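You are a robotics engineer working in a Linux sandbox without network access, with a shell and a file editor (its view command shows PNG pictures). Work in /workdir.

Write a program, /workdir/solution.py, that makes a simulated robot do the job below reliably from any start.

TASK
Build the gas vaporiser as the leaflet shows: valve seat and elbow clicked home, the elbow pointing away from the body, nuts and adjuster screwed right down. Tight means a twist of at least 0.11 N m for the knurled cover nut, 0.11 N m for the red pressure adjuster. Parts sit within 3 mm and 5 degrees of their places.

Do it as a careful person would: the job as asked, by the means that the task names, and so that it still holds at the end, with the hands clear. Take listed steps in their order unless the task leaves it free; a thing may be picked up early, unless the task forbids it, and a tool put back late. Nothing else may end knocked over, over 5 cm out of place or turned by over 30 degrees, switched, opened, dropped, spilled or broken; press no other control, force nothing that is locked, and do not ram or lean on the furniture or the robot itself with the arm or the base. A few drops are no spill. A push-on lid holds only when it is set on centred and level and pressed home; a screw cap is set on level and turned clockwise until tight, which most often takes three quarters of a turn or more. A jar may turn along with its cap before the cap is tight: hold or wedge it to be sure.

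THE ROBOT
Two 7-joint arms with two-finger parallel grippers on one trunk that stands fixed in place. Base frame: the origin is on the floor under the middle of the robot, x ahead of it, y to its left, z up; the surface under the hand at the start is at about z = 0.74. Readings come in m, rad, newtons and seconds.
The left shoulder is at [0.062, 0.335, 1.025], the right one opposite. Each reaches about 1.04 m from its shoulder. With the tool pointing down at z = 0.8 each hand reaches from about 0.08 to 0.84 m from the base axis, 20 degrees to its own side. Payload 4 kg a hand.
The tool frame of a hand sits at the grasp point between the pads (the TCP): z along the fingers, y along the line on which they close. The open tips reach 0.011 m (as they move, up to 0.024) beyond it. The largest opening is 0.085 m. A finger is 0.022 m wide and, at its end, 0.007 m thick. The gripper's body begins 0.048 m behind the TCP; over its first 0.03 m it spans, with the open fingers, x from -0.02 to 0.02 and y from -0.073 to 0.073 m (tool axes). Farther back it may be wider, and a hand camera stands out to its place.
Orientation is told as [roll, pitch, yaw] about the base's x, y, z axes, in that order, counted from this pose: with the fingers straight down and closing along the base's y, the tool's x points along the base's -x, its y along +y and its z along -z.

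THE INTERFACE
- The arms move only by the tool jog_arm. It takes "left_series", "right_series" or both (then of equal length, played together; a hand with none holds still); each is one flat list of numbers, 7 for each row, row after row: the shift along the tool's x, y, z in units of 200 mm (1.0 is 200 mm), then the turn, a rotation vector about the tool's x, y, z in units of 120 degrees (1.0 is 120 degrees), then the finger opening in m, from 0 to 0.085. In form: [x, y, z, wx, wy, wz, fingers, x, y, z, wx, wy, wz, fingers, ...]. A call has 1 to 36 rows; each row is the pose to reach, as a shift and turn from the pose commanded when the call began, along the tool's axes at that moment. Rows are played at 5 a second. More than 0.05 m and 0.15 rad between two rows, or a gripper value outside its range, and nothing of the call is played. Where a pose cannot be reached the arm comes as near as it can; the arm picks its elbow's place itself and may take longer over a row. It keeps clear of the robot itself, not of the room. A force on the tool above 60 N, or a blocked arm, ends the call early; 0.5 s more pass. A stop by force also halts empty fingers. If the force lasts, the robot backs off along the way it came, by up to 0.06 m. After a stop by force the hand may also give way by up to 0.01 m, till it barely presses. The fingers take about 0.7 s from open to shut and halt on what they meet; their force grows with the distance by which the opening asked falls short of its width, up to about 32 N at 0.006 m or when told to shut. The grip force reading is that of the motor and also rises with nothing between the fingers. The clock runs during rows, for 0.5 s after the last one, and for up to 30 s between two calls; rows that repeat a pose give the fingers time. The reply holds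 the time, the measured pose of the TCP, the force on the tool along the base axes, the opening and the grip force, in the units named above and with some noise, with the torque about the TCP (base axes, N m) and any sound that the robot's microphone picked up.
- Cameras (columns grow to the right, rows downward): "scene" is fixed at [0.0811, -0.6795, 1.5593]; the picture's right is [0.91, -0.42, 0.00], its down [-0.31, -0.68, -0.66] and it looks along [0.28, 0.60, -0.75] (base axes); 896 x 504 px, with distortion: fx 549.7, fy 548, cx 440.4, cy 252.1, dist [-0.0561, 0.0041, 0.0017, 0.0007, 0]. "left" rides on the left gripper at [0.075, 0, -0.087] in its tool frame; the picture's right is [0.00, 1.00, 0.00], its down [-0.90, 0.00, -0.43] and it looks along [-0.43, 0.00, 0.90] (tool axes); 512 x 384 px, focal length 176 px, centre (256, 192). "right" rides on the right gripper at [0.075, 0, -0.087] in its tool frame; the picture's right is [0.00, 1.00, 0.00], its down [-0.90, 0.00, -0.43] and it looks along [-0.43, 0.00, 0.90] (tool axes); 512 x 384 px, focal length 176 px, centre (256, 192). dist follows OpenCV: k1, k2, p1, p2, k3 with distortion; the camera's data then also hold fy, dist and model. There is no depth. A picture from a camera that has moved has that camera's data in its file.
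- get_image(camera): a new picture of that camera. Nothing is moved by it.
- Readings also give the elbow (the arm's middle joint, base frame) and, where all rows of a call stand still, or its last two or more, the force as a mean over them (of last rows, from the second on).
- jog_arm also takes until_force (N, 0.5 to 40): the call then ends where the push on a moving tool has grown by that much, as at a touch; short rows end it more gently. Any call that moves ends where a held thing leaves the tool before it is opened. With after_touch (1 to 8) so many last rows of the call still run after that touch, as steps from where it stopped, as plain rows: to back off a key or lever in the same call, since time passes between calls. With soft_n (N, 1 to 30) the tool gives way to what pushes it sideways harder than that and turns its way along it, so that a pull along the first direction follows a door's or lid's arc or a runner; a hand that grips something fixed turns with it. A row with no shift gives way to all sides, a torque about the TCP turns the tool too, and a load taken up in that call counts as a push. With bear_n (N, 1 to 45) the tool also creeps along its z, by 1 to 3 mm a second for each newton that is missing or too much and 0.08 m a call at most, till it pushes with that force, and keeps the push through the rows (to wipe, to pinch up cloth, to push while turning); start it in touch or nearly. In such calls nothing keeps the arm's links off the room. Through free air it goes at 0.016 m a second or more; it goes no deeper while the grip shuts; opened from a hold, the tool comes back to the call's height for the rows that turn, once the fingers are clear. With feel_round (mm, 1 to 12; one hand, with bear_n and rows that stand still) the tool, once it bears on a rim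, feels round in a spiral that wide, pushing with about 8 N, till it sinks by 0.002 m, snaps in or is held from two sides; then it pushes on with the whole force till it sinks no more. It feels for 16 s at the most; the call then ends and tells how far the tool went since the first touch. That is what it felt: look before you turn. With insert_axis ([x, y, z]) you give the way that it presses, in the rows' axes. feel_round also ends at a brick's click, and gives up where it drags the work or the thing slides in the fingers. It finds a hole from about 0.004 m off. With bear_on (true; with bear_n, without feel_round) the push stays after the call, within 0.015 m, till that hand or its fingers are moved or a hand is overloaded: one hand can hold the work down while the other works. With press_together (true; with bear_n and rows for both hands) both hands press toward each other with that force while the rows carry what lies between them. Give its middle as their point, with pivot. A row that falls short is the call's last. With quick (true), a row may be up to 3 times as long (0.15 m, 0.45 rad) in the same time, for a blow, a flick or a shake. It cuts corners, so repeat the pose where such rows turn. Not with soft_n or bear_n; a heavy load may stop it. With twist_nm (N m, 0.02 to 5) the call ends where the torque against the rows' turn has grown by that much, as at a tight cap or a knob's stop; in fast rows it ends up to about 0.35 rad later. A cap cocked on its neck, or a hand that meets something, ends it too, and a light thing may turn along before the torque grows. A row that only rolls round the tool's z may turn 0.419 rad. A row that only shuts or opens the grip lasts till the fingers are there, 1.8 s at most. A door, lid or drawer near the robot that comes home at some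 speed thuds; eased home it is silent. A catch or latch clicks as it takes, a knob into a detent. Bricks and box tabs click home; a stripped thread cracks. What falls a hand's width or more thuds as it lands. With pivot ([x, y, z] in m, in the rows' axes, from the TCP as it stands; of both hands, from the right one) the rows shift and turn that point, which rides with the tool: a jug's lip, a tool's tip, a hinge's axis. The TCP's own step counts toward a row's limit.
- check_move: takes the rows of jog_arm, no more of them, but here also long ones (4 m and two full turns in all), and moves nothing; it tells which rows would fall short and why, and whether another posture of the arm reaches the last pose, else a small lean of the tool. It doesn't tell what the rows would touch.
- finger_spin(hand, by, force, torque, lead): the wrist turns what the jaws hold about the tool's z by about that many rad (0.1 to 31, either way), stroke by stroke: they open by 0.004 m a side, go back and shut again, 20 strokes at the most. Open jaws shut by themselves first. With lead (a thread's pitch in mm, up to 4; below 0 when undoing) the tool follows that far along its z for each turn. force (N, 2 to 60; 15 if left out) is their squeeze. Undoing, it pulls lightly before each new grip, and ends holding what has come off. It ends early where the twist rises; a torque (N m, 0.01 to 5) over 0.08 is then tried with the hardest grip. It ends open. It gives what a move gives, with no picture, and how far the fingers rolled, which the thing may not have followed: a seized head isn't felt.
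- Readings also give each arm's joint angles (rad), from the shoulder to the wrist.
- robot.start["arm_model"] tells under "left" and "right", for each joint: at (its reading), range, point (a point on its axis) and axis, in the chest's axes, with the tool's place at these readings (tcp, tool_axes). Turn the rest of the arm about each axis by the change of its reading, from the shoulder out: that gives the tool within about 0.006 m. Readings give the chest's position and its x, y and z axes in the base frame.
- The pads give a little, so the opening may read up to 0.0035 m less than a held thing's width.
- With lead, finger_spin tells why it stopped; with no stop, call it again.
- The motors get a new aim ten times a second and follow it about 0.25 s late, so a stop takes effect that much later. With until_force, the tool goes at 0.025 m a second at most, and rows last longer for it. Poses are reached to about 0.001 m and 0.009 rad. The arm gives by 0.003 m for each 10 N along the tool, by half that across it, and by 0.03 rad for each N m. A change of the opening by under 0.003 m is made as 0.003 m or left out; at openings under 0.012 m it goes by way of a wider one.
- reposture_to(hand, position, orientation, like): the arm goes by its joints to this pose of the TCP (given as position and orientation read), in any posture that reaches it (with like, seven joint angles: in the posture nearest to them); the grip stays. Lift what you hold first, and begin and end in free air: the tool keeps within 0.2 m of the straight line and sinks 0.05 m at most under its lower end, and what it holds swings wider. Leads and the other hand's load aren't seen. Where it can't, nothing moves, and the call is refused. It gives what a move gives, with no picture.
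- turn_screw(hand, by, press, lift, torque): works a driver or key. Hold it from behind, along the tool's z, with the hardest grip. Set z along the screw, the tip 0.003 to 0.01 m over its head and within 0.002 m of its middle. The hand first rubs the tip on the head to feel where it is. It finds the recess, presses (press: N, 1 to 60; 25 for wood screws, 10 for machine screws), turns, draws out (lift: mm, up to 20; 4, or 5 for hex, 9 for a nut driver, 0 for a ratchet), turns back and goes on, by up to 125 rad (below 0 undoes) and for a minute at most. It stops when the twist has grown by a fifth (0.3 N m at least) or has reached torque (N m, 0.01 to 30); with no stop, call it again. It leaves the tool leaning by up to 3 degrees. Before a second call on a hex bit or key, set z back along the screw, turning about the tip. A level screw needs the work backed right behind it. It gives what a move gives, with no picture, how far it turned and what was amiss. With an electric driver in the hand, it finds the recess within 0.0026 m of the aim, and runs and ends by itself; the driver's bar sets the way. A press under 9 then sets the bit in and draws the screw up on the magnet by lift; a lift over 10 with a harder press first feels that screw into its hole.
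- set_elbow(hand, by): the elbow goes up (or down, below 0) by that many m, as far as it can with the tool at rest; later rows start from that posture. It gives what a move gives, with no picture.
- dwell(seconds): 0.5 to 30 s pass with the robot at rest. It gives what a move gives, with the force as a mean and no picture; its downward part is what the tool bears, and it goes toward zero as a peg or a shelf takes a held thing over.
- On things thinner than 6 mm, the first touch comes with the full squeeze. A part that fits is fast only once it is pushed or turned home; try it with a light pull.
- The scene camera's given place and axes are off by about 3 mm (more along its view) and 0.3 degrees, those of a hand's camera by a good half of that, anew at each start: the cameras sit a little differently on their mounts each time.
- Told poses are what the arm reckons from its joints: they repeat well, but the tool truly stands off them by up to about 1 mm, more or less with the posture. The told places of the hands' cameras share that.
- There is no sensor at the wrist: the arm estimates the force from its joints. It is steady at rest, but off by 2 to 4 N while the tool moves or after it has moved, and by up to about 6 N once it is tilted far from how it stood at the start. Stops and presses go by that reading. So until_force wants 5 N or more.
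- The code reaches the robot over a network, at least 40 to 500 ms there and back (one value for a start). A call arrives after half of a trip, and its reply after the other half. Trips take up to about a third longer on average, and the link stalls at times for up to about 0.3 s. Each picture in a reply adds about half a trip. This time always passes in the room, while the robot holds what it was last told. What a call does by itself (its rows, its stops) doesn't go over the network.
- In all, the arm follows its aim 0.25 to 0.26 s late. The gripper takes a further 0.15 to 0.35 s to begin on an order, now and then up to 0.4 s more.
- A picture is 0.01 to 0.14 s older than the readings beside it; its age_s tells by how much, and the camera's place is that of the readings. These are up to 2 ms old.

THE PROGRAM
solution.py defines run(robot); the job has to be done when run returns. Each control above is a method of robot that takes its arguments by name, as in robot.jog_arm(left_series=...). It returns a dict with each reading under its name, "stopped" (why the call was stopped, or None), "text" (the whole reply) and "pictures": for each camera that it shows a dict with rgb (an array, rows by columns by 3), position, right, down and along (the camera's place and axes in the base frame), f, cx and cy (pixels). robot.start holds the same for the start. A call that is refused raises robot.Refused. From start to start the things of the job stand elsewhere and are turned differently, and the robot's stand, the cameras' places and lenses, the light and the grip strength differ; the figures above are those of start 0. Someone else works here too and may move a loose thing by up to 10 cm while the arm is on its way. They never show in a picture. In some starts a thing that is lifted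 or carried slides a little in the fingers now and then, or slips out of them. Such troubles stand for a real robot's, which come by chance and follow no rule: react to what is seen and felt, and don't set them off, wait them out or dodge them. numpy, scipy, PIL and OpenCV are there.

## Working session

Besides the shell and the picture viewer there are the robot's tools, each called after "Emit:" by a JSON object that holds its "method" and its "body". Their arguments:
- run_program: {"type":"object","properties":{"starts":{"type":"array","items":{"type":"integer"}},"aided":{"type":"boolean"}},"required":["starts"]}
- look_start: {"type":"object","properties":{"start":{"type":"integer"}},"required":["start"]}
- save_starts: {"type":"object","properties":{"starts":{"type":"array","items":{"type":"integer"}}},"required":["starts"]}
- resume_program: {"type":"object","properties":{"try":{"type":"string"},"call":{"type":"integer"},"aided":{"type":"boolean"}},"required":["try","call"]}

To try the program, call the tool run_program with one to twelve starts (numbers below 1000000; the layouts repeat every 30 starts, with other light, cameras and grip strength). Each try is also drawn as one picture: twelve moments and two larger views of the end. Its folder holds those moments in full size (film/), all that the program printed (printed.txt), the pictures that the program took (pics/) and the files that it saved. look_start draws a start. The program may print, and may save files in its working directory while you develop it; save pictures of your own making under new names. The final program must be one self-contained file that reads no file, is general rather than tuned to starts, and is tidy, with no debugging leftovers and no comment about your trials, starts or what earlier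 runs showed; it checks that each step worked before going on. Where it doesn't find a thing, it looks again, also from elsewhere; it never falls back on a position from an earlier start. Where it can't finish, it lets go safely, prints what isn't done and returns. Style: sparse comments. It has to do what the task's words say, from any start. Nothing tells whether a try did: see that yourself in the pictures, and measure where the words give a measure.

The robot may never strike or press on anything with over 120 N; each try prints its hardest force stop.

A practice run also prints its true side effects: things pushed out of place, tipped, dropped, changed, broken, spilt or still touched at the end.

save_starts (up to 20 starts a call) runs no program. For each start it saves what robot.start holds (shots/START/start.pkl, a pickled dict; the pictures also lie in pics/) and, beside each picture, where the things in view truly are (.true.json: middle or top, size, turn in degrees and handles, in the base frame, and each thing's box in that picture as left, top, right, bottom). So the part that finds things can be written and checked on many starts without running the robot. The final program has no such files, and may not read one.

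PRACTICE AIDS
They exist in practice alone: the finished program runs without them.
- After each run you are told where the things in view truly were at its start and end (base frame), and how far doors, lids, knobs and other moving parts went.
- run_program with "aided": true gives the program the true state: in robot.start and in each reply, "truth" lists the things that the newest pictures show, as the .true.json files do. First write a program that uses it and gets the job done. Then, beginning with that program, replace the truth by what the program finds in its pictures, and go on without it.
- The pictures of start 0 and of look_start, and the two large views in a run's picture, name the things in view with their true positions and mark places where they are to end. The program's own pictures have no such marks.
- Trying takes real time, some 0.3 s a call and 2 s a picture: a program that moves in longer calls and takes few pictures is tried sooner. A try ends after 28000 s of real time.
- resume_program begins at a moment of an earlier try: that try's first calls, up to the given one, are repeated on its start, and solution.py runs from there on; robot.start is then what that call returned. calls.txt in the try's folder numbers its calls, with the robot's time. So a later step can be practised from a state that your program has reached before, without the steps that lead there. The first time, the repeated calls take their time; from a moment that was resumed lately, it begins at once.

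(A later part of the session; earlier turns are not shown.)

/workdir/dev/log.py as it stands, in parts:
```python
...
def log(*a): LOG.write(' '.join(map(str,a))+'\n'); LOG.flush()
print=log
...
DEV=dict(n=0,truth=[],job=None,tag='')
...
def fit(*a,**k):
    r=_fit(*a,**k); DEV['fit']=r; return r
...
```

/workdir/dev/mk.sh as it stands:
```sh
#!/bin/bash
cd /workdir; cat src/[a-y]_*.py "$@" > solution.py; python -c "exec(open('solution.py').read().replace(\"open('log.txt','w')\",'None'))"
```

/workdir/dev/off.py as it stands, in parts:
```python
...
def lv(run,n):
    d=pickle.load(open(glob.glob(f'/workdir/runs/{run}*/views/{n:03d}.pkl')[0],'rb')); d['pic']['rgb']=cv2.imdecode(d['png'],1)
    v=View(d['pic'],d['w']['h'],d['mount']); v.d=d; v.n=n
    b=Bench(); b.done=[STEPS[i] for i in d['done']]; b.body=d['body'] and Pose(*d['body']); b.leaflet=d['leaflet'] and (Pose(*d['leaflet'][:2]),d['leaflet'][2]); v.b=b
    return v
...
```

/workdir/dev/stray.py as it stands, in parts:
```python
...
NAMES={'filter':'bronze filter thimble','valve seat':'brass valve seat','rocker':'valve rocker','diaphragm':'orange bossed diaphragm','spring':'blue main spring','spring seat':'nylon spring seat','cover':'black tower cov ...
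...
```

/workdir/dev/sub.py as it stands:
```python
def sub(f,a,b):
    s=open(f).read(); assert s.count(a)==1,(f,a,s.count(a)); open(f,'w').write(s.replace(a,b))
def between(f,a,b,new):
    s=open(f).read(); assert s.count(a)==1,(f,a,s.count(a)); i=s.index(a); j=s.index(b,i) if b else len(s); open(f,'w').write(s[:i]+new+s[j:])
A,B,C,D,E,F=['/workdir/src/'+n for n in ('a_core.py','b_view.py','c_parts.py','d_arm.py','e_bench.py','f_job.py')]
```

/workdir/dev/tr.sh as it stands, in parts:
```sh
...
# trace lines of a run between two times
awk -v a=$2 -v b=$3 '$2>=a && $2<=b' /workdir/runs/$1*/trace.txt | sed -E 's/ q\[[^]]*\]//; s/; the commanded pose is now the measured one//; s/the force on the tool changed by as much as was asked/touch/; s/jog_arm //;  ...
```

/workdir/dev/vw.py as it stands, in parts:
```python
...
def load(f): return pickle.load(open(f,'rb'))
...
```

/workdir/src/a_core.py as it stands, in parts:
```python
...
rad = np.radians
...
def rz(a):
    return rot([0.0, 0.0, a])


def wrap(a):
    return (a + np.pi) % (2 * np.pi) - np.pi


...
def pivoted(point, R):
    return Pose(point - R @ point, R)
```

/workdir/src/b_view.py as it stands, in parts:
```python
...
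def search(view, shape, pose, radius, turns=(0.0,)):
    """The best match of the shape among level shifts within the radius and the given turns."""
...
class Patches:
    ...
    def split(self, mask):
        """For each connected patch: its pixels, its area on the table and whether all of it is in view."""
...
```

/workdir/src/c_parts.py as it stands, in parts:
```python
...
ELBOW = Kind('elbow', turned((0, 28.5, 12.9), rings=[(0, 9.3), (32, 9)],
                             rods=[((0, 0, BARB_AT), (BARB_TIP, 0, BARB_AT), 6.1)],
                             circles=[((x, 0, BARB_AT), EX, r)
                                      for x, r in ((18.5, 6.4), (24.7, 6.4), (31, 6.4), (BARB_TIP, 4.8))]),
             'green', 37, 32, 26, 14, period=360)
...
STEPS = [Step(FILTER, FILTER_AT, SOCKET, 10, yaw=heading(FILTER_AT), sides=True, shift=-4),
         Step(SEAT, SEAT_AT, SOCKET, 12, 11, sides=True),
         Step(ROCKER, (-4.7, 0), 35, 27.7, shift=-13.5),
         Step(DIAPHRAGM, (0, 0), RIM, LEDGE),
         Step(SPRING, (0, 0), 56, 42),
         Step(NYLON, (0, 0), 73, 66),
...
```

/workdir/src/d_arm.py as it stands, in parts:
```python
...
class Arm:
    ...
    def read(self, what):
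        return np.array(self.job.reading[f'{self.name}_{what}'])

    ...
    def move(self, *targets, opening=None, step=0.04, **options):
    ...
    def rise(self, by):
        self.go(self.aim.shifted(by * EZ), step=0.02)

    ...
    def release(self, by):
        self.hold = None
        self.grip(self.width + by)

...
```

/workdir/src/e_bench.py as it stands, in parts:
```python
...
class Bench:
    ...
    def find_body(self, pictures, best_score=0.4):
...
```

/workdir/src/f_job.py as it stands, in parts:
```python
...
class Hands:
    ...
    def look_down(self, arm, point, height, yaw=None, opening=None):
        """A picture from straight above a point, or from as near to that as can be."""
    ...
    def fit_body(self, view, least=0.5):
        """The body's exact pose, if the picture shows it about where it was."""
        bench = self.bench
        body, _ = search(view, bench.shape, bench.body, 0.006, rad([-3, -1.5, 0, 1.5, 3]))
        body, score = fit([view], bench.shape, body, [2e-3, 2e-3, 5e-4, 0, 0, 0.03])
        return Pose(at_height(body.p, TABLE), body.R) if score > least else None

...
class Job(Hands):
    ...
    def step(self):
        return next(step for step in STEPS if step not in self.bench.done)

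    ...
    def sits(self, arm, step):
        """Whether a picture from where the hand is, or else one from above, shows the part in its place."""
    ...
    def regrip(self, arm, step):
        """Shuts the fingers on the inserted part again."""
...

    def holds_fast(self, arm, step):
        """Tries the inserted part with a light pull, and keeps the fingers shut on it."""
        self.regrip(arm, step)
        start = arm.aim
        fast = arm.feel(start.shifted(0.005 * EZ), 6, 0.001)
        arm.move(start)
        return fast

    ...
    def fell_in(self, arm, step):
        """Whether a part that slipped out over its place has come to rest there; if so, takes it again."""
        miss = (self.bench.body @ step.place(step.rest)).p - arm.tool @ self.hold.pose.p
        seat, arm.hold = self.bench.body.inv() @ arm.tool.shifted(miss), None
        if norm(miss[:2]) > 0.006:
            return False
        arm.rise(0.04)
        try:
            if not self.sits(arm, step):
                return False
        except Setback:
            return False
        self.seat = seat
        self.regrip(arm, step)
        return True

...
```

View /workdir/v/a.png

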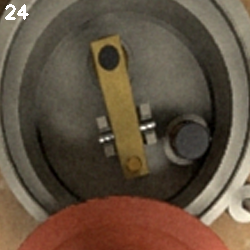

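Emit:
{"method": "run_program", "body": {"starts": [21,22,27,28,50,53,54,55,56,59], "aided": true}}

```text
start 21: the program ran to its end; ended at 1607 s after 478 calls; force stops 0; side effects: none; picture: runs/029_start21/film.png
truly, at the start (base frame, m): vaporiser body middle [0.457, 0.156, 0.768], turned -84.0 degrees; bronze filter thimble middle [0.584, 0.114, 0.751], turned 71.0 degrees; valve rocker middle [0.353, 0.353, 0.745], turned -33.0 degrees; orange bossed diaphragm middle [0.289, 0.131, 0.749], turned 16.0 degrees; blue main spring middle [0.63, 0.395, 0.755], turned 174.0 degrees; nylon spring seat middle [0.431, 0.354, 0.747], turned -106.0 degrees; black tower cover middle [0.524, -0.124, 0.764], turned 167.0 degrees; brass valve seat middle [0.593, 0.262, 0.748], turned 134.0 degrees; knurled cover nut middle [0.384, -0.005, 0.746], turned 35.0 degrees; knurled cover nut middle [0.428, -0.009, 0.746], turned 67.0 degrees; knurled cover nut middle [0.245, -0.081, 0.746], turned 113.0 degrees; knurled cover nut middle [0.295, -0.18, 0.746], turned 161.0 degrees; red pressure adjuster middle [0.575, 0.036, 0.751], turned -39.0 degrees; green outlet elbow middle [0.427, -0.321, 0.751], turned 21.0 degrees; vaporiser leaflet middle [0.741, 0.078, 0.873], turned -96.0 degrees
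truly, at the end (base frame, m): vaporiser body middle [0.458, 0.156, 0.768], turned -87.0 degrees; nylon spring seat middle [0.447, 0.159, 0.813], turned -131.0 degrees; black tower cover middle [0.446, 0.159, 0.806], turned -176.0 degrees; knurled cover nut middle [0.397, 0.203, 0.796], turned 57.0 degrees; knurled cover nut middle [0.495, 0.116, 0.796], turned 41.0 degrees; knurled cover nut middle [0.489, 0.208, 0.796], turned 98.0 degrees; knurled cover nut middle [0.403, 0.111, 0.797], turned 163.0 degrees; red pressure adjuster middle [0.446, 0.159, 0.832], turned -32.0 degrees; green outlet elbow middle [0.452, 0.066, 0.78], turned -86.0 degrees; length of timber middle [0.79, 0.57, 0.759], turned -86.0 degrees

start 22: the program ran to its end; ended at 1587 s after 470 calls; force stops 0; side effects: none; picture: runs/029_start22/film.png
truly, at the start (base frame, m): vaporiser body middle [0.46, 0.106, 0.768], turned -85.0 degrees; bronze filter thimble middle [0.571, 0.344, 0.751], turned -5.0 degrees; valve rocker middle [0.482, 0.361, 0.745], turned 63.0 degrees; orange bossed diaphragm middle [0.286, 0.111, 0.749], turned 27.0 degrees; blue main spring middle [0.28, 0.378, 0.755], turned 47.0 degrees; nylon spring seat middle [0.418, 0.373, 0.747], turned 163.0 degrees; black tower cover middle [0.5, -0.109, 0.764], turned 95.0 degrees; brass valve seat middle [0.587, 0.18, 0.748], turned -109.0 degrees; knurled cover nut middle [0.394, -0.057, 0.746], turned -93.0 degrees; knurled cover nut middle [0.342, -0.042, 0.746], turned 116.0 degrees; knurled cover nut middle [0.335, -0.163, 0.746], turned 94.0 degrees; red pressure adjuster middle [0.617, 0.022, 0.751], turned -124.0 degrees; green outlet elbow middle [0.633, -0.2, 0.751], turned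 -180.0 degrees; vaporiser leaflet middle [0.76, 0.133, 0.873], turned -92.0 degrees
truly, at the end (base frame, m): vaporiser body middle [0.459, 0.104, 0.768], turned -87.0 degrees; nylon spring seat middle [0.447, 0.107, 0.813], turned 122.0 degrees; black tower cover middle [0.448, 0.108, 0.806], turned 93.0 degrees; knurled cover nut middle [0.496, 0.064, 0.796], turned -81.0 degrees; knurled cover nut middle [0.399, 0.151, 0.796], turned 135.0 degrees; knurled cover nut middle [0.491, 0.156, 0.796], turned 126.0 degrees; knurled cover nut middle [0.404, 0.059, 0.797], turned -4.0 degrees; red pressure adjuster middle [0.448, 0.108, 0.832], turned -118.0 degrees; green outlet elbow middle [0.453, 0.014, 0.78], turned -87.0 degrees; length of timber middle [0.79, 0.57, 0.759], turned -86.0 degrees

start 27: the program ran to its end; ended at 1650 s after 419 calls; force stops 0; side effects: none; picture: runs/029_start27/film.png
truly, at the start (base frame, m): vaporiser body middle [0.552, -0.018, 0.768], turned -101.0 degrees; bronze filter thimble middle [0.624, 0.228, 0.751], turned -158.0 degrees; valve rocker middle [0.675, 0.332, 0.745], turned 26.0 degrees; orange bossed diaphragm middle [0.458, 0.178, 0.749], turned 96.0 degrees; blue main spring middle [0.382, 0.005, 0.755], turned -68.0 degrees; nylon spring seat middle [0.525, 0.293, 0.747], turned -65.0 degrees; black tower cover middle [0.646, -0.291, 0.764], turned 92.0 degrees; brass valve seat middle [0.556, 0.121, 0.748], turned 26.0 degrees; knurled cover nut middle [0.565, -0.198, 0.746], turned -49.0 degrees; knurled cover nut middle [0.523, -0.232, 0.746], turned 83.0 degrees; knurled cover nut middle [0.415, -0.225, 0.746], turned -141.0 degrees; knurled cover nut middle [0.481,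 -0.484, 0.746], turned -40.0 degrees; red pressure adjuster middle [0.671, -0.137, 0.751], turned 28.0 degrees; green outlet elbow middle [0.533, -0.336, 0.756], turned -54.0 degrees
truly, at the end (base frame, m): vaporiser body middle [0.552, -0.021, 0.768], turned -101.0 degrees; black tower cover middle [0.542, -0.015, 0.806], turned 169.0 degrees; knurled cover nut middle [0.578, -0.069, 0.797], turned -55.0 degrees; knurled cover nut middle [0.505, 0.039, 0.796], turned 104.0 degrees; knurled cover nut middle [0.595, 0.022, 0.796], turned -140.0 degrees; knurled cover nut middle [0.488, -0.051, 0.797], turned -5.0 degrees; red pressure adjuster middle [0.542, -0.015, 0.832], turned 49.0 degrees; green outlet elbow middle [0.522, -0.106, 0.78], turned -111.0 degrees

start 28: the program ran to its end; ended at 1742 s after 536 calls; force stops 0; side effects: none; picture: runs/029_start28/film.png
truly, at the start (base frame, m): vaporiser body middle [0.533, 0.037, 0.768], turned -96.0 degrees; bronze filter thimble middle [0.549, 0.314, 0.751], turned -153.0 degrees; valve rocker middle [0.488, 0.25, 0.745], turned 172.0 degrees; orange bossed diaphragm middle [0.345, 0.146, 0.749], turned -150.0 degrees; blue main spring middle [0.579, 0.384, 0.755], turned -34.0 degrees; nylon spring seat middle [0.497, 0.202, 0.747], turned -5.0 degrees; black tower cover middle [0.581, -0.181, 0.764], turned 174.0 degrees; brass valve seat middle [0.539, 0.204, 0.748], turned -13.0 degrees; knurled cover nut middle [0.412, -0.12, 0.746], turned -25.0 degrees; knurled cover nut middle [0.357, -0.129, 0.746], turned -81.0 degrees; knurled cover nut middle [0.447, -0.209, 0.746], turned 105.0 degrees; knurled cover nut middle [0.339, -0.305, 0.746], turned 5.0 degrees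; red pressure adjuster middle [0.642, -0.011, 0.751], turned -87.0 degrees; green outlet elbow middle [0.427, -0.378, 0.751], turned -129.0 degrees; vaporiser leaflet middle [0.79, 0.0, 0.873], turned -86.0 degrees
truly, at the end (base frame, m): vaporiser body middle [0.536, 0.036, 0.768], turned -99.0 degrees; orange bossed diaphragm middle [0.525, 0.042, 0.787], turned -159.0 degrees; blue main spring middle [0.525, 0.042, 0.797], turned -42.0 degrees; nylon spring seat middle [0.525, 0.042, 0.813], turned -28.0 degrees; black tower cover middle [0.525, 0.042, 0.806], turned 171.0 degrees; knurled cover nut middle [0.563, -0.01, 0.796], turned -60.0 degrees; knurled cover nut middle [0.487, 0.095, 0.796], turned 179.0 degrees; knurled cover nut middle [0.577, 0.08, 0.796], turned 117.0 degrees; knurled cover nut middle [0.472, 0.004, 0.796], turned 25.0 degrees; red pressure adjuster middle [0.525, 0.042, 0.832], turned -63.0 degrees; green outlet elbow middle [0.51, -0.05, 0.78], turned -98.0 degrees; length of timber middle [0.84, 0.52, 0.759], turned -86.0 degrees

start 50: the program ran to its end; ended at 1576 s after 424 calls; force stops 0; side effects: none; picture: runs/029_start50/film.png
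truly, at the start (base frame, m): vaporiser body middle [0.496, -0.061, 0.768], turned -95.0 degrees; bronze filter thimble middle [0.376, 0.095, 0.751], turned -90.0 degrees; valve rocker middle [0.392, 0.182, 0.745], turned 157.0 degrees; orange bossed diaphragm middle [0.558, 0.155, 0.749], turned 103.0 degrees; blue main spring middle [0.433, 0.089, 0.755], turned -100.0 degrees; nylon spring seat middle [0.425, 0.358, 0.747], turned -163.0 degrees; black tower cover middle [0.57, -0.262, 0.764], turned -178.0 degrees; brass valve seat middle [0.683, 0.151, 0.748], turned -56.0 degrees; knurled cover nut middle [0.424, -0.205, 0.746], turned 47.0 degrees; knurled cover nut middle [0.379, -0.268, 0.746], turned 104.0 degrees; knurled cover nut middle [0.317, -0.211, 0.746], turned 113.0 degrees; knurled cover nut middle [0.444, -0.272, 0.746], turned 77.0 degrees; red pressure adjuster middle [0.626, -0.081, 0.751], turned 147.0 degrees; green outlet elbow middle [0.441, -0.397, 0.751], turned -30.0 degrees; vaporiser leaflet middle [0.779, -0.105, 0.873], turned -92.0 degrees
truly, at the end (base frame, m): vaporiser body middle [0.497, -0.063, 0.768], turned -97.0 degrees; orange bossed diaphragm middle [0.486, -0.058, 0.787], turned 67.0 degrees; blue main spring middle [0.486, -0.058, 0.797], turned -107.0 degrees; nylon spring seat middle [0.486, -0.058, 0.813], turned 160.0 degrees; black tower cover middle [0.486, -0.058, 0.806], turned 173.0 degrees; knurled cover nut middle [0.526, -0.109, 0.796], turned 44.0 degrees; knurled cover nut middle [0.435, -0.098, 0.796], turned 108.0 degrees; knurled cover nut middle [0.537, -0.017, 0.796], turned 102.0 degrees; knurled cover nut middle [0.446, -0.006, 0.796], turned 107.0 degrees; red pressure adjuster middle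 [0.486, -0.058, 0.832], turned 174.0 degrees; green outlet elbow middle [0.475, -0.15, 0.78], turned -96.0 degrees; length of timber middle [0.84, 0.42, 0.759], turned -86.0 degrees

start 53: the program ran to its end; ended at 1757 s after 574 calls; force stops 0; side effects: none; picture: runs/029_start53/film.png
truly, at the start (base frame, m): vaporiser body middle [0.51, 0.042, 0.768], turned -89.0 degrees; bronze filter thimble middle [0.374, 0.141, 0.751], turned -116.0 degrees; valve rocker middle [0.494, 0.224, 0.745], turned -45.0 degrees; orange bossed diaphragm middle [0.591, 0.49, 0.749], turned 19.0 degrees; blue main spring middle [0.472, 0.291, 0.755], turned 59.0 degrees; nylon spring seat middle [0.373, 0.366, 0.747], turned -173.0 degrees; black tower cover middle [0.583, -0.145, 0.764], turned 5.0 degrees; brass valve seat middle [0.601, 0.209, 0.748], turned -63.0 degrees; knurled cover nut middle [0.479, -0.121, 0.746], turned 151.0 degrees; knurled cover nut middle [0.405, -0.064, 0.746], turned 122.0 degrees; knurled cover nut middle [0.441, -0.2, 0.746], turned 108.0 degrees; knurled cover nut middle [0.405, -0.309, 0.746], turned 101.0 degrees; red pressure adjuster middle [0.645, 0.012, 0.751], turned 9.0 degrees; green outlet elbow middle [0.485, -0.272, 0.751], turned -5.0 degrees; vaporiser leaflet middle [0.801, 0.001, 0.873], turned -95.0 degrees
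truly, at the end (base frame, m): vaporiser body middle [0.512, 0.04, 0.768], turned -93.0 degrees; orange bossed diaphragm middle [0.501, 0.044, 0.787], turned -29.0 degrees; blue main spring middle [0.501, 0.044, 0.797], turned 26.0 degrees; nylon spring seat middle [0.501, 0.044, 0.813], turned 139.0 degrees; black tower cover middle [0.501, 0.045, 0.806], turned -3.0 degrees; knurled cover nut middle [0.458, 0.093, 0.796], turned 164.0 degrees; knurled cover nut middle [0.544, -0.004, 0.796], turned 79.0 degrees; knurled cover nut middle [0.55, 0.088, 0.796], turned 106.0 degrees; knurled cover nut middle [0.452, 0.001, 0.796], turned 119.0 degrees; red pressure adjuster middle [0.501, 0.045, 0.832], turned 24.0 degrees; green outlet elbow middle [0.496, -0.049, 0.78], turned -92.0 degrees; length of timber middle [0.84, 0.52, 0.759], turned -86.0 degrees

start 54: the program ran to its end; ended at 1642 s after 385 calls; force stops 0; side effects: none; picture: runs/029_start54/film.png
truly, at the start (base frame, m): vaporiser body middle [0.563, -0.113, 0.768], turned -89.0 degrees; bronze filter thimble middle [0.737, 0.149, 0.751], turned 56.0 degrees; valve rocker middle [0.703, 0.247, 0.745], turned 176.0 degrees; orange bossed diaphragm middle [0.418, -0.053, 0.749], turned -90.0 degrees; blue main spring middle [0.471, 0.121, 0.755], turned 102.0 degrees; nylon spring seat middle [0.388, 0.183, 0.747], turned 21.0 degrees; black tower cover middle [0.619, -0.321, 0.764], turned -94.0 degrees; brass valve seat middle [0.662, 0.02, 0.748], turned 18.0 degrees; knurled cover nut middle [0.382, -0.18, 0.746], turned 79.0 degrees; knurled cover nut middle [0.35, -0.246, 0.746], turned -20.0 degrees; knurled cover nut middle [0.354, -0.338, 0.746], turned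 5.0 degrees; knurled cover nut middle [0.496, -0.445, 0.746], turned 88.0 degrees; red pressure adjuster middle [0.654, -0.17, 0.751], turned 64.0 degrees; green outlet elbow middle [0.501, -0.356, 0.756], turned -93.0 degrees
truly, at the end (base frame, m): vaporiser body middle [0.564, -0.114, 0.768], turned -90.0 degrees; orange bossed diaphragm middle [0.553, -0.109, 0.787], turned -91.0 degrees; blue main spring middle [0.553, -0.109, 0.797], turned 72.0 degrees; nylon spring seat middle [0.553, -0.11, 0.813], turned 6.0 degrees; black tower cover middle [0.553, -0.11, 0.806], turned -90.0 degrees; knurled cover nut middle [0.599, -0.156, 0.796], turned 63.0 degrees; knurled cover nut middle [0.507, -0.064, 0.796], turned -19.0 degrees; knurled cover nut middle [0.599, -0.064, 0.796], turned 18.0 degrees; knurled cover nut middle [0.507, -0.156, 0.797], turned 127.0 degrees; red pressure adjuster middle [0.553, -0.11, 0.832], turned 81.0 degrees; green outlet elbow middle [0.553, -0.203, 0.78], turned -90.0 degrees

start 55: the program ran to its end; ended at 1693 s after 473 calls; force stops 0; side effects: none; picture: runs/029_start55/film.png
truly, at the start (base frame, m): vaporiser body middle [0.542, 0.052, 0.768], turned -92.0 degrees; bronze filter thimble middle [0.659, 0.247, 0.751], turned 52.0 degrees; valve rocker middle [0.347, 0.376, 0.745], turned -157.0 degrees; orange bossed diaphragm middle [0.361, 0.212, 0.749], turned -42.0 degrees; blue main spring middle [0.606, 0.285, 0.755], turned -47.0 degrees; nylon spring seat middle [0.425, 0.436, 0.747], turned 26.0 degrees; black tower cover middle [0.538, -0.204, 0.764], turned 93.0 degrees; brass valve seat middle [0.549, 0.181, 0.748], turned 110.0 degrees; knurled cover nut middle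 [0.341, -0.011, 0.746], turned 122.0 degrees; knurled cover nut middle [0.327, -0.097, 0.746], turned -175.0 degrees; knurled cover nut middle [0.499, -0.109, 0.746], turned -165.0 degrees; knurled cover nut middle [0.42, -0.273, 0.746], turned 58.0 degrees; red pressure adjuster middle [0.635, 0.021, 0.751], turned 62.0 degrees; green outlet elbow middle [0.617, -0.305, 0.751], turned 174.0 degrees; vaporiser leaflet middle [0.801, 0.058, 0.873], turned -89.0 degrees
truly, at the end (base frame, m): vaporiser body middle [0.543, 0.052, 0.768], turned -94.0 degrees; orange bossed diaphragm middle [0.532, 0.057, 0.787], turned -61.0 degrees; blue main spring middle [0.532, 0.057, 0.797], turned -80.0 degrees; nylon spring seat middle [0.533, 0.057, 0.813], turned -24.0 degrees; black tower cover middle [0.532, 0.057, 0.806], turned 86.0 degrees; knurled cover nut middle [0.49, 0.106, 0.796], turned 103.0 degrees; knurled cover nut middle [0.582, 0.1, 0.796], turned 163.0 degrees; knurled cover nut middle [0.575, 0.008, 0.796], turned 167.0 degrees; knurled cover nut middle [0.483, 0.015, 0.796], turned 91.0 degrees; red pressure adjuster middle [0.532, 0.057, 0.832], turned 91.0 degrees; green outlet elbow middle [0.525, -0.036, 0.78], turned -95.0 degrees; length of timber middle [0.84, 0.52, 0.759], turned -86.0 degrees

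start 56: the program ran to its end; ended at 1489 s after 396 calls; force stops 0; side effects: none; picture: runs/029_start56/film.png
truly, at the start (base frame, m): vaporiser body middle [0.471, 0.029, 0.768], turned -81.0 degrees; bronze filter thimble middle [0.589, 0.479, 0.751], turned -38.0 degrees; valve rocker middle [0.367, 0.417, 0.745], turned 112.0 degrees; orange bossed diaphragm middle [0.465, 0.235, 0.749], turned -92.0 degrees; blue main spring middle [0.329, 0.216, 0.755], turned -109.0 degrees; nylon spring seat middle [0.373, 0.33, 0.747], turned -161.0 degrees; black tower cover middle [0.544, -0.249, 0.764], turned -6.0 degrees; brass valve seat middle [0.561, 0.287, 0.748], turned 178.0 degrees; knurled cover nut middle [0.341, -0.017, 0.746], turned -81.0 degrees; knurled cover nut middle [0.422, -0.148, 0.746], turned 55.0 degrees; knurled cover nut middle [0.342, -0.182, 0.746], turned -33.0 degrees; knurled cover nut middle [0.287, -0.165, 0.746], turned 141.0 degrees; red pressure adjuster middle [0.608, -0.003, 0.751], turned 60.0 degrees; green outlet elbow middle [0.431, -0.319, 0.751], turned -150.0 degrees; vaporiser leaflet middle [0.812, 0.074, 0.873], turned -91.0 degrees
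truly, at the end (base frame, m): vaporiser body middle [0.474, 0.025, 0.768], turned -83.0 degrees; orange bossed diaphragm middle [0.462, 0.028, 0.787], turned -115.0 degrees; blue main spring middle [0.462, 0.027, 0.797], turned -117.0 degrees; nylon spring seat middle [0.463, 0.027, 0.813], turned 160.0 degrees; black tower cover middle [0.463, 0.028, 0.806], turned 7.0 degrees; knurled cover nut middle [0.514, -0.012, 0.796], turned -107.0 degrees; knurled cover nut middle [0.411, 0.068, 0.796], turned 66.0 degrees; knurled cover nut middle [0.502, 0.079, 0.796], turned -31.0 degrees; knurled cover nut middle [0.423, -0.024, 0.796], turned 131.0 degrees; red pressure adjuster middle [0.463, 0.028, 0.832], turned 86.0 degrees; green outlet elbow middle [0.474, -0.065, 0.78], turned -82.0 degrees; length of timber middle [0.84, 0.52, 0.759], turned -86.0 degrees

start 59: the program ran to its end; ended at 1532 s after 422 calls; force stops 0; side effects: none; picture: runs/029_start59/film.png
truly, at the start (base frame, m): vaporiser body middle [0.461, 0.038, 0.768], turned -88.0 degrees; bronze filter thimble middle [0.544, 0.415, 0.751], turned -154.0 degrees; valve rocker middle [0.462, 0.212, 0.745], turned -167.0 degrees; orange bossed diaphragm middle [0.297, 0.136, 0.749], turned -157.0 degrees; blue main spring middle [0.389, 0.357, 0.755], turned 83.0 degrees; nylon spring seat middle [0.32, 0.252, 0.747], turned 143.0 degrees; black tower cover middle [0.288, -0.112, 0.764], turned -84.0 degrees; brass valve seat middle [0.556, 0.21, 0.748], turned -15.0 degrees; knurled cover nut middle [0.354, 0.026, 0.746], turned -81.0 degrees; knurled cover nut middle [0.436, -0.199, 0.746], turned 112.0 degrees; knurled cover nut middle [0.318, -0.241,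 0.746], turned 42.0 degrees; knurled cover nut middle [0.38, -0.335, 0.746], turned -60.0 degrees; red pressure adjuster middle [0.481, -0.144, 0.751], turned -41.0 degrees; green outlet elbow middle [0.541, -0.333, 0.751], turned -109.0 degrees; vaporiser leaflet middle [0.738, 0.068, 0.873], turned -90.0 degrees
truly, at the end (base frame, m): vaporiser body middle [0.461, 0.039, 0.768], turned -90.0 degrees; orange bossed diaphragm middle [0.449, 0.043, 0.787], turned -157.0 degrees; blue main spring middle [0.449, 0.043, 0.797], turned 39.0 degrees; nylon spring seat middle [0.449, 0.043, 0.813], turned 113.0 degrees; black tower cover middle [0.449, 0.043, 0.806], turned -90.0 degrees; knurled cover nut middle [0.495, -0.003, 0.796], turned 174.0 degrees; knurled cover nut middle [0.403, 0.089, 0.796], turned 127.0 degrees; knurled cover nut middle [0.495, 0.089, 0.796], turned 50.0 degrees; knurled cover nut middle [0.403, -0.003, 0.796], turned -39.0 degrees; red pressure adjuster middle [0.449, 0.043, 0.832], turned -8.0 degrees; green outlet elbow middle [0.45, -0.05, 0.78], turned -90.0 degrees; length of timber middle [0.79, 0.52, 0.759], turned -86.0 degrees
```

```bash
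cd /workdir; n=$(grep -n "== .* elbow" runs/029_start27/log.txt | head -1 | cut -d: -f1); tail -n +$n runs/029_start27/log.txt | cut -c1-150; grep " elbow " runs/029_start27/trace.txt | tail -22 | sed -E 's/ q\[[^]]*\]//; s/; the commanded pose is now the measured one//; s/the force on the tool changed by as much as was asked/touch/; s/jog_arm //; s/\{\} //; s/, /,/g; s/elbow //' | cut -c1-190; for d in runs/029*; do echo $d $(grep -h "Trying" $d/log.txt | cut -c15-50 | tr '\n' ';'); done
```

```text
== 1581.7 elbow
  inspect right elbow upright [ 0.527 -0.326] s0.62 v76 err(-5.6 9.9) tilt0
    hand v77 (-0.4 0.0 37.5) d(0.2 -0.1 0.6)
    body v78 d(0.2 -1.2 0.5) -0.3 s0.81
    hand v78 (-0.4 -0.1 37.5) d(-0.0 -0.1 0.8)
    hand v79 (-0.4 -0.1 37.5) d(0.3 0.1 0.2)
    foot (81.6 -0.1 25.7) True
    body v80 d(-1.1 -3.4 -0.2) -1.4 s0.50
    body v81 d(1.5 3.4 0.6) 1.6 s0.79
    body v81 d(0.0 -0.0 0.6) 0.0 s0.79
  sits True v81 d(-0.3 -0.2) 0.0 s0.78 truth (93.3 -4.0) foot 25 tilt 0 yaw -11
      1637.8 jog_arm 32  heard: snap | 
END 1649.8 done 13 real 1454
394 1595.3 right [0.5271,-0.3264,0.9221] [0.002,0.002,2.196] F[-0.5,-1.1,-0.5] w0.0261 |  || inhand (11.8 -0.0 22.1) tilt 0 z [0.884,0.916]
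395 1598.5 right [0.5545,0.0608,0.8637] [-0.002,-0.005,1.395] F[-0.9,-1.8,-0.8] w0.0261 |  || inhand (12.2 0.4 22.6) tilt 1 z [0.825,0.858]
397 1600.5 right [0.5541,0.0594,0.9214] [-0.002,-0.001,1.394] F[-0.9,0.2,-1.5] w0.0261 |  || inhand (11.6 0.1 22.4) tilt 0 z [0.883,0.915]
398 1602.9 right [0.5265,-0.0959,0.9215] [0.0,0.002,1.388] F[-0.2,0.8,-1.6] w0.0255 |  || inhand (10.7 2.6 22.5) tilt 1 z [0.883,0.916]
400 1609.0 {'until_force': 7} right [0.5265,-0.0961,0.8227] [0.0,0.002,1.388] F[-0.7,-1.8,-1.2] w0.0255 |  || inhand (11.5 2.4 22.7) tilt 1 z [0.784,0.817]
401 1610.5 right [0.5263,-0.0961,0.819] [0.0,0.002,1.389] F[-1.8,-0.2,-0.3] w0.0255 |  || inhand (11.5 2.3 22.0) tilt 1 z [0.78,0.814]
402 1615.6 {'until_force': 7} right [0.5265,-0.0955,0.8039] [0.0,0.007,1.387] F[0.1,-1.2,2.2] w0.0255 | stopped in row 21 (right hand): touch; the commanded pose now lies on the row's line,a
403 1617.1 right [0.5262,-0.0957,0.8031] [0.0,0.007,1.387] F[-0.9,0.0,0.3] w0.0304 | 
404 1618.5 right [0.5262,-0.0963,0.8433] [0.0,0.007,1.387] F[-1.6,-0.8,-2.4] w0.0304 | 
406 1620.2 right [0.5259,-0.0963,0.8813] [0.0,0.007,1.389] F[-2.6,-1.3,-2.2] w0.0304 | 
407 1622.2 right [0.5547,0.0545,0.8439] [0.0,-0.007,1.388] F[-1.2,-1.4,-1.1] w0.0304 | 
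409 1624.0 right [0.5543,0.0546,0.8821] [-0.002,-0.007,1.388] F[-1.7,-0.1,-2.1] w0.0304 | 
410 1626.3 right [0.5273,-0.095,0.8808] [-0.001,0.0,1.388] F[-2.3,-1.0,-0.3] w0.0 | 
411 1628.1 right [0.5269,-0.0963,0.8809] [-0.001,0.0,1.388] F[-1.5,-0.3,-0.8] w0.0 | 
412 1635.3 {'until_force': 6} right [0.5272,-0.0957,0.8216] [0.0,0.0,1.388] F[-1.0,-1.4,0.7] w0.0 | stopped in row 32 (right hand): touch; the commanded pose now lies on the row's line,as fa
413 1637.8 {'bear_n': 32} right [0.5274,-0.0956,0.8202] [-0.003,-0.004,1.387] F[-10.0,-4.1,31.9] w0.0 | heard: snap
414 1639.0 right [0.5275,-0.0956,0.8202] [-0.003,-0.004,1.387] F[-5.8,-1.9,17.7] w0.0 | 
415 1640.4 right [0.5275,-0.0957,0.8507] [-0.002,0.0,1.387] F[-1.3,-0.7,-2.1] w0.0 | 
416 1641.4 right [0.5273,-0.0957,0.8607] [-0.002,0.0,1.387] F[0.0,-0.5,-2.8] w0.0 | 
417 1642.8 right [0.5273,-0.096,0.9099] [-0.002,0.0,1.387] F[-1.1,-0.7,-1.7] w0.0 | 
418 1648.0 right [0.4867,-0.4221,0.9858] [-0.005,0.002,-2.082] F[-0.6,0.4,-0.9] w0.0 | 
419 1649.8 right [0.4797,-0.4815,0.9996] [0.002,0.002,-1.574] F[-0.9,0.0,-1.6] w0.0 | 
runs/029_start21 the diaphragm slipped out of the fin;the spring has slid in the fingers;the adjuster has slid in the fingers;
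runs/029_start22 the fingers missed the diaphragm;
runs/029_start27 the diaphragm has slid in the finger;
runs/029_start28 the fingers missed the spring;the cover has slid in the fingers;the nut slipped out of the fingers;
runs/029_start50
runs/029_start53 the nut slipped out of the fingers;the elbow does not sit right;
runs/029_start54
runs/029_start55 the fingers missed the valve seat;the elbow slipped out of the fingers;
runs/029_start56
runs/029_start59
```

```bash
cd /workdir; grep -B9 -A2 "elbow does not sit" runs/029_start53/log.txt | cut -c1-150; cat > dev/t17.py <<'EOF'
exec(open('/workdir/dev/stray.py').read())
E=STEPS[-1]
for r in sorted(glob.glob('/workdir/runs/'+sys.argv[1])):
    run=r.split('/')[-1]
    for f in sorted(glob.glob(r+'/views/*.pkl'))[-14:]:
        d=pickle.load(open(f,'rb'))
        if d['hold'] or 'sits' not in d['by'] or len(d['done'])!=len(STEPS): continue
        v=lv(run,int(f[-7:-4])); b=v.b
        body,_=search(v,b.shape,b.body,0.006,rad([-3,-1.5,0,1.5,3])); body,sb=fit([v],b.shape,body,[2e-3,2e-3,5e-4,0,0,0.03])
        place=b.body@E.place(E.rest); T={t['name']:t for t in d['truth']}
        pose,_=search(v,ELBOW.shape,place,0.002,rad(np.arange(-40,41,2))); pose,s=fit([v],ELBOW.shape,pose,[1e-3,1e-3,0,0,0,0.05],(2,1.5,1.5))
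        e,bb=T.get(NAMES['elbow']),T.get('vaporiser body')
        k=[k for k in (e or {}) if 'turn' in k or 'yaw' in k]
        print(run[-7:],v.n,'B' if 'find_body' in d['by'] else 'h',f"est {np.degrees(wrap(pose.yaw-b.body.yaw)):.1f} s{s:.2f} sb{sb:.2f}",e and bb and f"true {(e[k[0]]-bb[k[0]]+180)%360-180:.0f}",end=' | ')
    print()
EOF
python dev/t17.py '029*'
```

```text
    foot (82.0 -0.4 35.9) None
      1675.0 jog_arm 9  the right tool went since the first touch: [-0.0009, -0.0003, -0.0105] / stopped in row 8 (right hand): it sank and bears agai
    foot (82.3 -0.5 25.4) None
    body v86 d(-0.9 -1.0 0.1) 0.8 s0.49
    body v87 d(-0.3 -0.2 0.5) -0.1 s0.77
    body v87 d(0.0 -0.0 0.5) 0.1 s0.77
  sits False v87 d(0.0 0.0) 0.0 s0.00 truth (92.8 -2.8) foot 25 tilt 0 yaw -10
  regrip
    body v88 d(-0.1 -0.1 0.5) -0.0 s0.75
Trying again: the elbow does not sit right
  set_down
== 1705.9 elbow
start21 89 h est 1.1 s0.70 sb0.49 true 1 | 
start22 87 h est -1.5 s0.87 sb0.70 true 0 | 
start27 80 h est -9.8 s0.69 sb0.50 true -10 | start27 81 B est 0.0 s0.00 sb0.79 true -10 | 
start28 101 h est 2.0 s0.87 sb0.71 true 1 | 
start50 78 h est 1.2 s0.66 sb0.43 true 1 | 
start53 86 h est -10.3 s0.70 sb0.49 true -10 | start53 87 B est 0.0 s0.00 sb0.77 true -10 | start53 94 h est -0.4 s0.89 sb0.70 true 1 | 
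start54 74 h est 1.7 s0.89 sb0.72 true 0 | 
start55 89 h est -0.6 s0.85 sb0.72 true -1 | 
start56 76 h est -1.5 s0.88 sb0.72 true 1 | 
start59 78 h est -0.9 s0.91 sb0.72 true 0 | 
```

```bash
cd /workdir; cat > /tmp/e.py <<'EOF'
exec(open('dev/sub.py').read())
sub(F,'''    def holds_fast(self, arm, step):''','''    def misalignment(self, arm, step):
        """The angle by which the inserted part is turned from its place; None if it is not seen there."""
        bench, shape = self.bench, step.kind.shape
        self.find_body(arm)
        view = self.look_down(arm, bench.body @ (0.8 * step.place(0).p), 0.2)
        bench.body = self.fit_body(view, 0.6) or bench.body
        place = bench.body @ step.place(step.rest)
        pose, _ = search(view, shape, place, 0.002, rad(np.arange(-90, 91, 2)))
        pose, score = fit([view], shape, pose, [1e-3, 1e-3, 0, 0, 0, 0.05], (2, 1.5, 1.5))
        return wrap(pose.yaw - place.yaw) if score > 0.4 else None

    def align(self, arm, step):
        """Turns the inserted part where it sits till it points the right way."""
        for _ in range(4):
            error = self.misalignment(arm, step)
            if error is None or abs(error) < rad(2):
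                return
            self.regrip(arm, step)
            arm.move(pivoted(arm.aim.p, rz(-np.clip(error, -0.35, 0.35))) @ arm.aim)
            arm.release(0.005)
            arm.rise(0.04)

    def holds_fast(self, arm, step):''')
sub(F,"""        arm.rise(0.04)
        if not self.sits(arm, step) and step not in self.redone:""","""        arm.rise(0.04)
        if step.kind is ELBOW:
            self.align(arm, step)
        if not self.sits(arm, step) and step not in self.redone:""")
EOF
python /tmp/e.py; cat > dev/x_elb.py <<'EOF'
STEPS[:]=STEPS[-1:]
rng=np.random.default_rng()
_ins=Job.insert
def insert(j,arm,step):
    _ins(j,arm,step)
    a=rad(rng.uniform(4,16)*rng.choice([-1,1])); arm.move(pivoted(arm.aim.p,rz(a))@arm.aim); log('NOTE turned',round(np.degrees(a),1))
    j.fix=a
Job.insert=insert
def true_err(j):
    T={t['name']:t for t in DEV['truth']} if 'truth' in DEV else {}
    e,b=T.get('green outlet elbow'),T.get('vaporiser body'); k=[k for k in (e or {}) if 'turn' in k or 'yaw' in k]
    return e and b and round((e[k[0]]-b[k[0]]+180)%360-180,1)
_mis=Job.misalignment
def mis(j,arm,step):
    r=_mis(j,arm,step); log('NOTE mis',r and round(np.degrees(r),1),round(DEV['fit'][1],2),'true',true_err(j)); return r
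Job.misalignment=mis
_click=Job.click_home
def click(j,arm,step):
    _click(j,arm,step); log('NOTE clicked',j.clicks); j.misalignment(arm,step); y=j.bench.body.yaw
    j.regrip(arm,step); arm.move(pivoted(arm.aim.p,rz(rad(8)))@arm.aim); arm.release(0.005); arm.rise(0.04); j.misalignment(arm,step); log('NOTE body turned',round(np.degrees(j.bench.body.yaw-y),1))
Job.click_home=click
EOF
grep -n "truth" dev/log.py | cut -c1-140 | head -4; bash dev/mk.sh dev/log.py dev/x_elb.py
```

```text
9:DEV=dict(n=0,truth=[],job=None,tag='')
16:            if 'truth' in r: DEV['truth']=r['truth']
28:                    t=[t for t in DEV['truth'] if 'body' in t['name'] or norm(np.array(t['centre'][:2])-r[h+'_position'][:2])<0.02]
33:    T=[t for t in DEV['truth'] if t['name']==NAMES[kind.name]]
```

Emit:
{"method": "run_program", "body": {"starts": [27,36,38,53], "aided": true}}

```text
start 27: the program ran to its end; ended at 184 s after 105 calls; force stops 0; side effects: none; picture: runs/030_start27/film.png
truly, at the start (base frame, m): vaporiser body middle [0.552, -0.018, 0.768], turned -101.0 degrees; bronze filter thimble middle [0.624, 0.228, 0.751], turned -158.0 degrees; valve rocker middle [0.675, 0.332, 0.745], turned 26.0 degrees; orange bossed diaphragm middle [0.458, 0.178, 0.749], turned 96.0 degrees; blue main spring middle [0.382, 0.005, 0.755], turned -68.0 degrees; nylon spring seat middle [0.525, 0.293, 0.747], turned -65.0 degrees; black tower cover middle [0.646, -0.291, 0.764], turned 92.0 degrees; brass valve seat middle [0.556, 0.121, 0.748], turned 26.0 degrees; knurled cover nut middle [0.565, -0.198, 0.746], turned -49.0 degrees; knurled cover nut middle [0.523, -0.232, 0.746], turned 83.0 degrees; knurled cover nut middle [0.415, -0.225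, 0.746], turned -141.0 degrees; knurled cover nut middle [0.481, -0.484, 0.746], turned -40.0 degrees; red pressure adjuster middle [0.671, -0.137, 0.751], turned 28.0 degrees; green outlet elbow middle [0.533, -0.336, 0.756], turned -54.0 degrees
truly, at the end (base frame, m): vaporiser body middle [0.542, -0.015, 0.768], turned -92.0 degrees; bronze filter thimble middle [0.624, 0.228, 0.751], turned -158.0 degrees; valve rocker middle [0.675, 0.332, 0.745], turned 26.0 degrees; orange bossed diaphragm middle [0.458, 0.178, 0.749], turned 96.0 degrees; blue main spring middle [0.382, 0.005, 0.755], turned -68.0 degrees; nylon spring seat middle [0.525, 0.293, 0.747], turned -65.0 degrees; black tower cover middle [0.646, -0.291, 0.764], turned 92.0 degrees; brass valve seat middle [0.556, 0.121, 0.748], turned 26.0 degrees; knurled cover nut middle [0.565, -0.198, 0.746], turned -49.0 degrees; knurled cover nut middle [0.523, -0.232, 0.746], turned 83.0 degrees; knurled cover nut middle [0.415, -0.225, 0.746], turned -141.0 degrees; knurled cover nut middle [0.481, -0.484, 0.746], turned -40.0 degrees; red pressure adjuster middle [0.671, -0.137, 0.751], turned 28.0 degrees; green outlet elbow middle [0.527, -0.104, 0.78], turned -93.0 degrees

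start 36: the program ran to its end; ended at 209 s after 124 calls; force stops 0; side effects: none; picture: runs/030_start36/film.png
truly, at the start (base frame, m): vaporiser body middle [0.557, 0.157, 0.768], turned -84.0 degrees; bronze filter thimble middle [0.47, 0.549, 0.751], turned -140.0 degrees; valve rocker middle [0.495, 0.312, 0.745], turned -152.0 degrees; orange bossed diaphragm middle [0.355, 0.079, 0.749], turned 45.0 degrees; blue main spring middle [0.526, 0.385, 0.755], turned -80.0 degrees; nylon spring seat middle [0.354, 0.337, 0.747], turned 77.0 degrees; black tower cover middle [0.676, -0.169, 0.764], turned -82.0 degrees; brass valve seat middle [0.562, 0.305, 0.748], turned 54.0 degrees; knurled cover nut middle [0.572, -0.021, 0.746], turned -138.0 degrees; knurled cover nut middle [0.568, -0.094, 0.746], turned 16.0 degrees; knurled cover nut middle [0.477, -0.132, 0.746], turned -156.0 degrees; knurled cover nut middle [0.54, -0.212, 0.746], turned -48.0 degrees; red pressure adjuster middle [0.502, 0.048, 0.751], turned 97.0 degrees; green outlet elbow middle [0.599, -0.304, 0.751], turned 144.0 degrees; vaporiser leaflet middle [0.791, 0.153, 0.873], turned -97.0 degrees
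truly, at the end (base frame, m): vaporiser body middle [0.548, 0.157, 0.768], turned -76.0 degrees; bronze filter thimble middle [0.47, 0.549, 0.751], turned -140.0 degrees; valve rocker middle [0.495, 0.312, 0.745], turned -152.0 degrees; orange bossed diaphragm middle [0.355, 0.079, 0.749], turned 45.0 degrees; blue main spring middle [0.526, 0.385, 0.755], turned -80.0 degrees; nylon spring seat middle [0.354, 0.337, 0.747], turned 77.0 degrees; black tower cover middle [0.676, -0.169, 0.764], turned -82.0 degrees; brass valve seat middle [0.562, 0.305, 0.748], turned 54.0 degrees; knurled cover nut middle [0.572, -0.021, 0.746], turned -138.0 degrees; knurled cover nut middle [0.568, -0.094, 0.746], turned 16.0 degrees; knurled cover nut middle [0.477, -0.132, 0.746], turned -156.0 degrees; knurled cover nut middle [0.54, -0.212, 0.746], turned -48.0 degrees; red pressure adjuster middle [0.502, 0.048, 0.751], turned 97.0 degrees; green outlet elbow middle [0.558, 0.067, 0.78], turned -76.0 degrees

start 38: the program ran to its end; ended at 210 s after 122 calls; force stops 0; side effects: none; picture: runs/030_start38/film.png
truly, at the start (base frame, m): vaporiser body middle [0.567, -0.004, 0.768], turned -90.0 degrees; bronze filter thimble middle [0.554, 0.163, 0.751], turned 73.0 degrees; valve rocker middle [0.415, 0.33, 0.745], turned 68.0 degrees; orange bossed diaphragm middle [0.414, 0.166, 0.749], turned -111.0 degrees; blue main spring middle [0.654, 0.307, 0.755], turned 150.0 degrees; nylon spring seat middle [0.598, 0.202, 0.747], turned -67.0 degrees; black tower cover middle [0.602, -0.208, 0.764], turned -95.0 degrees; brass valve seat middle [0.663, 0.171, 0.748], turned -86.0 degrees; knurled cover nut middle [0.448, -0.097, 0.746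], turned -99.0 degrees; knurled cover nut middle [0.372, -0.073, 0.746], turned 97.0 degrees; knurled cover nut middle [0.376, -0.221, 0.746], turned 74.0 degrees; knurled cover nut middle [0.495, -0.265, 0.746], turned -26.0 degrees; red pressure adjuster middle [0.647, 0.018, 0.751], turned 118.0 degrees; green outlet elbow middle [0.606, -0.372, 0.751], turned 0.0 degrees; vaporiser leaflet middle [0.815, 0.013, 0.873], turned -92.0 degrees
truly, at the end (base frame, m): vaporiser body middle [0.557, -0.003, 0.768], turned -82.0 degrees; bronze filter thimble middle [0.554, 0.163, 0.751], turned 73.0 degrees; valve rocker middle [0.415, 0.33, 0.745], turned 68.0 degrees; orange bossed diaphragm middle [0.414, 0.166, 0.749], turned -111.0 degrees; nylon spring seat middle [0.598, 0.202, 0.747], turned -67.0 degrees; black tower cover middle [0.602, -0.208, 0.764], turned -95.0 degrees; knurled cover nut middle [0.448, -0.097, 0.746], turned -99.0 degrees; knurled cover nut middle [0.372, -0.073, 0.746], turned 97.0 degrees; knurled cover nut middle [0.376, -0.221, 0.746], turned 74.0 degrees; knurled cover nut middle [0.495, -0.265, 0.746], turned -26.0 degrees; red pressure adjuster middle [0.647, 0.018, 0.751], turned 118.0 degrees; green outlet elbow middle [0.557, -0.093, 0.78], turned -83.0 degrees

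start 53: the program ran to its end; ended at 192 s after 118 calls; force stops 0; side effects: none; picture: runs/030_start53/film.png
truly, at the start (base frame, m): vaporiser body middle [0.51, 0.042, 0.768], turned -89.0 degrees; bronze filter thimble middle [0.374, 0.141, 0.751], turned -116.0 degrees; valve rocker middle [0.494, 0.224, 0.745], turned -45.0 degrees; orange bossed diaphragm middle [0.591, 0.49, 0.749], turned 19.0 degrees; blue main spring middle [0.472, 0.291, 0.755], turned 59.0 degrees; nylon spring seat middle [0.373, 0.366, 0.747], turned -173.0 degrees; black tower cover middle [0.583, -0.145, 0.764], turned 5.0 degrees; brass valve seat middle [0.601, 0.209, 0.748], turned -63.0 degrees; knurled cover nut middle [0.479, -0.121, 0.746], turned 151.0 degrees; knurled cover nut middle [0.405, -0.064, 0.746], turned 122.0 degrees; knurled cover nut middle [0.441, -0.2, 0.746], turned 108.0 degrees; knurled cover nut middle [0.405, -0.309, 0.746], turned 101.0 degrees; red pressure adjuster middle [0.645, 0.012, 0.751], turned 9.0 degrees; green outlet elbow middle [0.485, -0.272, 0.751], turned -5.0 degrees; vaporiser leaflet middle [0.801, 0.001, 0.873], turned -95.0 degrees
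truly, at the end (base frame, m): vaporiser body middle [0.502, 0.042, 0.768], turned -83.0 degrees; bronze filter thimble middle [0.374, 0.141, 0.751], turned -116.0 degrees; valve rocker middle [0.494, 0.224, 0.745], turned -45.0 degrees; orange bossed diaphragm middle [0.591, 0.49, 0.749], turned 19.0 degrees; blue main spring middle [0.472, 0.291, 0.755], turned 59.0 degrees; nylon spring seat middle [0.373, 0.366, 0.747], turned -173.0 degrees; black tower cover middle [0.583, -0.145, 0.764], turned 5.0 degrees; brass valve seat middle [0.601, 0.209, 0.748], turned -63.0 degrees; knurled cover nut middle [0.479, -0.121, 0.746], turned 151.0 degrees; knurled cover nut middle [0.405, -0.064, 0.746], turned 122.0 degrees; knurled cover nut middle [0.441, -0.2, 0.746], turned 108.0 degrees; knurled cover nut middle [0.405, -0.309, 0.746], turned 101.0 degrees; red pressure adjuster middle [0.645, 0.012, 0.751], turned 9.0 degrees; green outlet elbow middle [0.501, -0.048, 0.78], turned -83.0 degrees; length of timber middle [0.84, 0.52, 0.759], turned -86.0 degrees
```

```bash
cd /workdir; for d in runs/030*; do grep -h "NOTE\|Trying\|Error" $d/log.txt | cut -c1-60 | tr '\n' ';' | sed 's/NOTE //g'; echo; done
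```

```text
turned 14.5;mis 14.3 0.73 true 14.0;mis -0.7 0.75 true -1.0;clicked 1;mis -0.8 0.76 true -1.0;mis -0.6 0.74 true -1.0;body turned 7.8;
turned -7.5;mis -7.7 0.72 true -8.0;mis 0.4 0.68 true 0.0;clicked 1;mis -0.5 0.72 true 0.0;mis -0.3 0.71 true 0.0;body turned 7.6;
turned 13.4;mis 13.5 0.81 true 13.0;mis -0.1 0.8 true 0.0;clicked 1;mis -0.4 0.78 true 0.0;mis 0.1 0.79 true -1.0;body turned 7.6;
turned 5.3;mis 5.9 0.83 true 6.0;mis 1.7 0.83 true 0.0;clicked 1;mis 1.7 0.81 true 1.0;mis 0.7 0.82 true 0.0;body turned 5.7;
```

```bash
cd /workdir; cat > /tmp/e.py <<'EOF'
exec(open('dev/sub.py').read())
sub(F,"        if step.kind is ELBOW:\n            self.align","        if step.kind is ELBOW and not self.clicks:\n            self.align")
sub(F,'"""Turns the inserted part where it sits till it points the right way."""','"""Turns the inserted part till it points the right way; once it has clicked, it no longer turns."""')
EOF
python /tmp/e.py; echo "hook(Job,'misalignment',None,lambda j,r,c,*a:log('  NOTE mis',r if isinstance(r,Exception) or r is None else round(np.degrees(r),1),round(DEV['fit'][1],2)))" >> dev/log.py; bash dev/mk.sh; cp solution.py keep/v2.py; bash dev/mk.sh dev/log.py
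```

```text
(no output)
```

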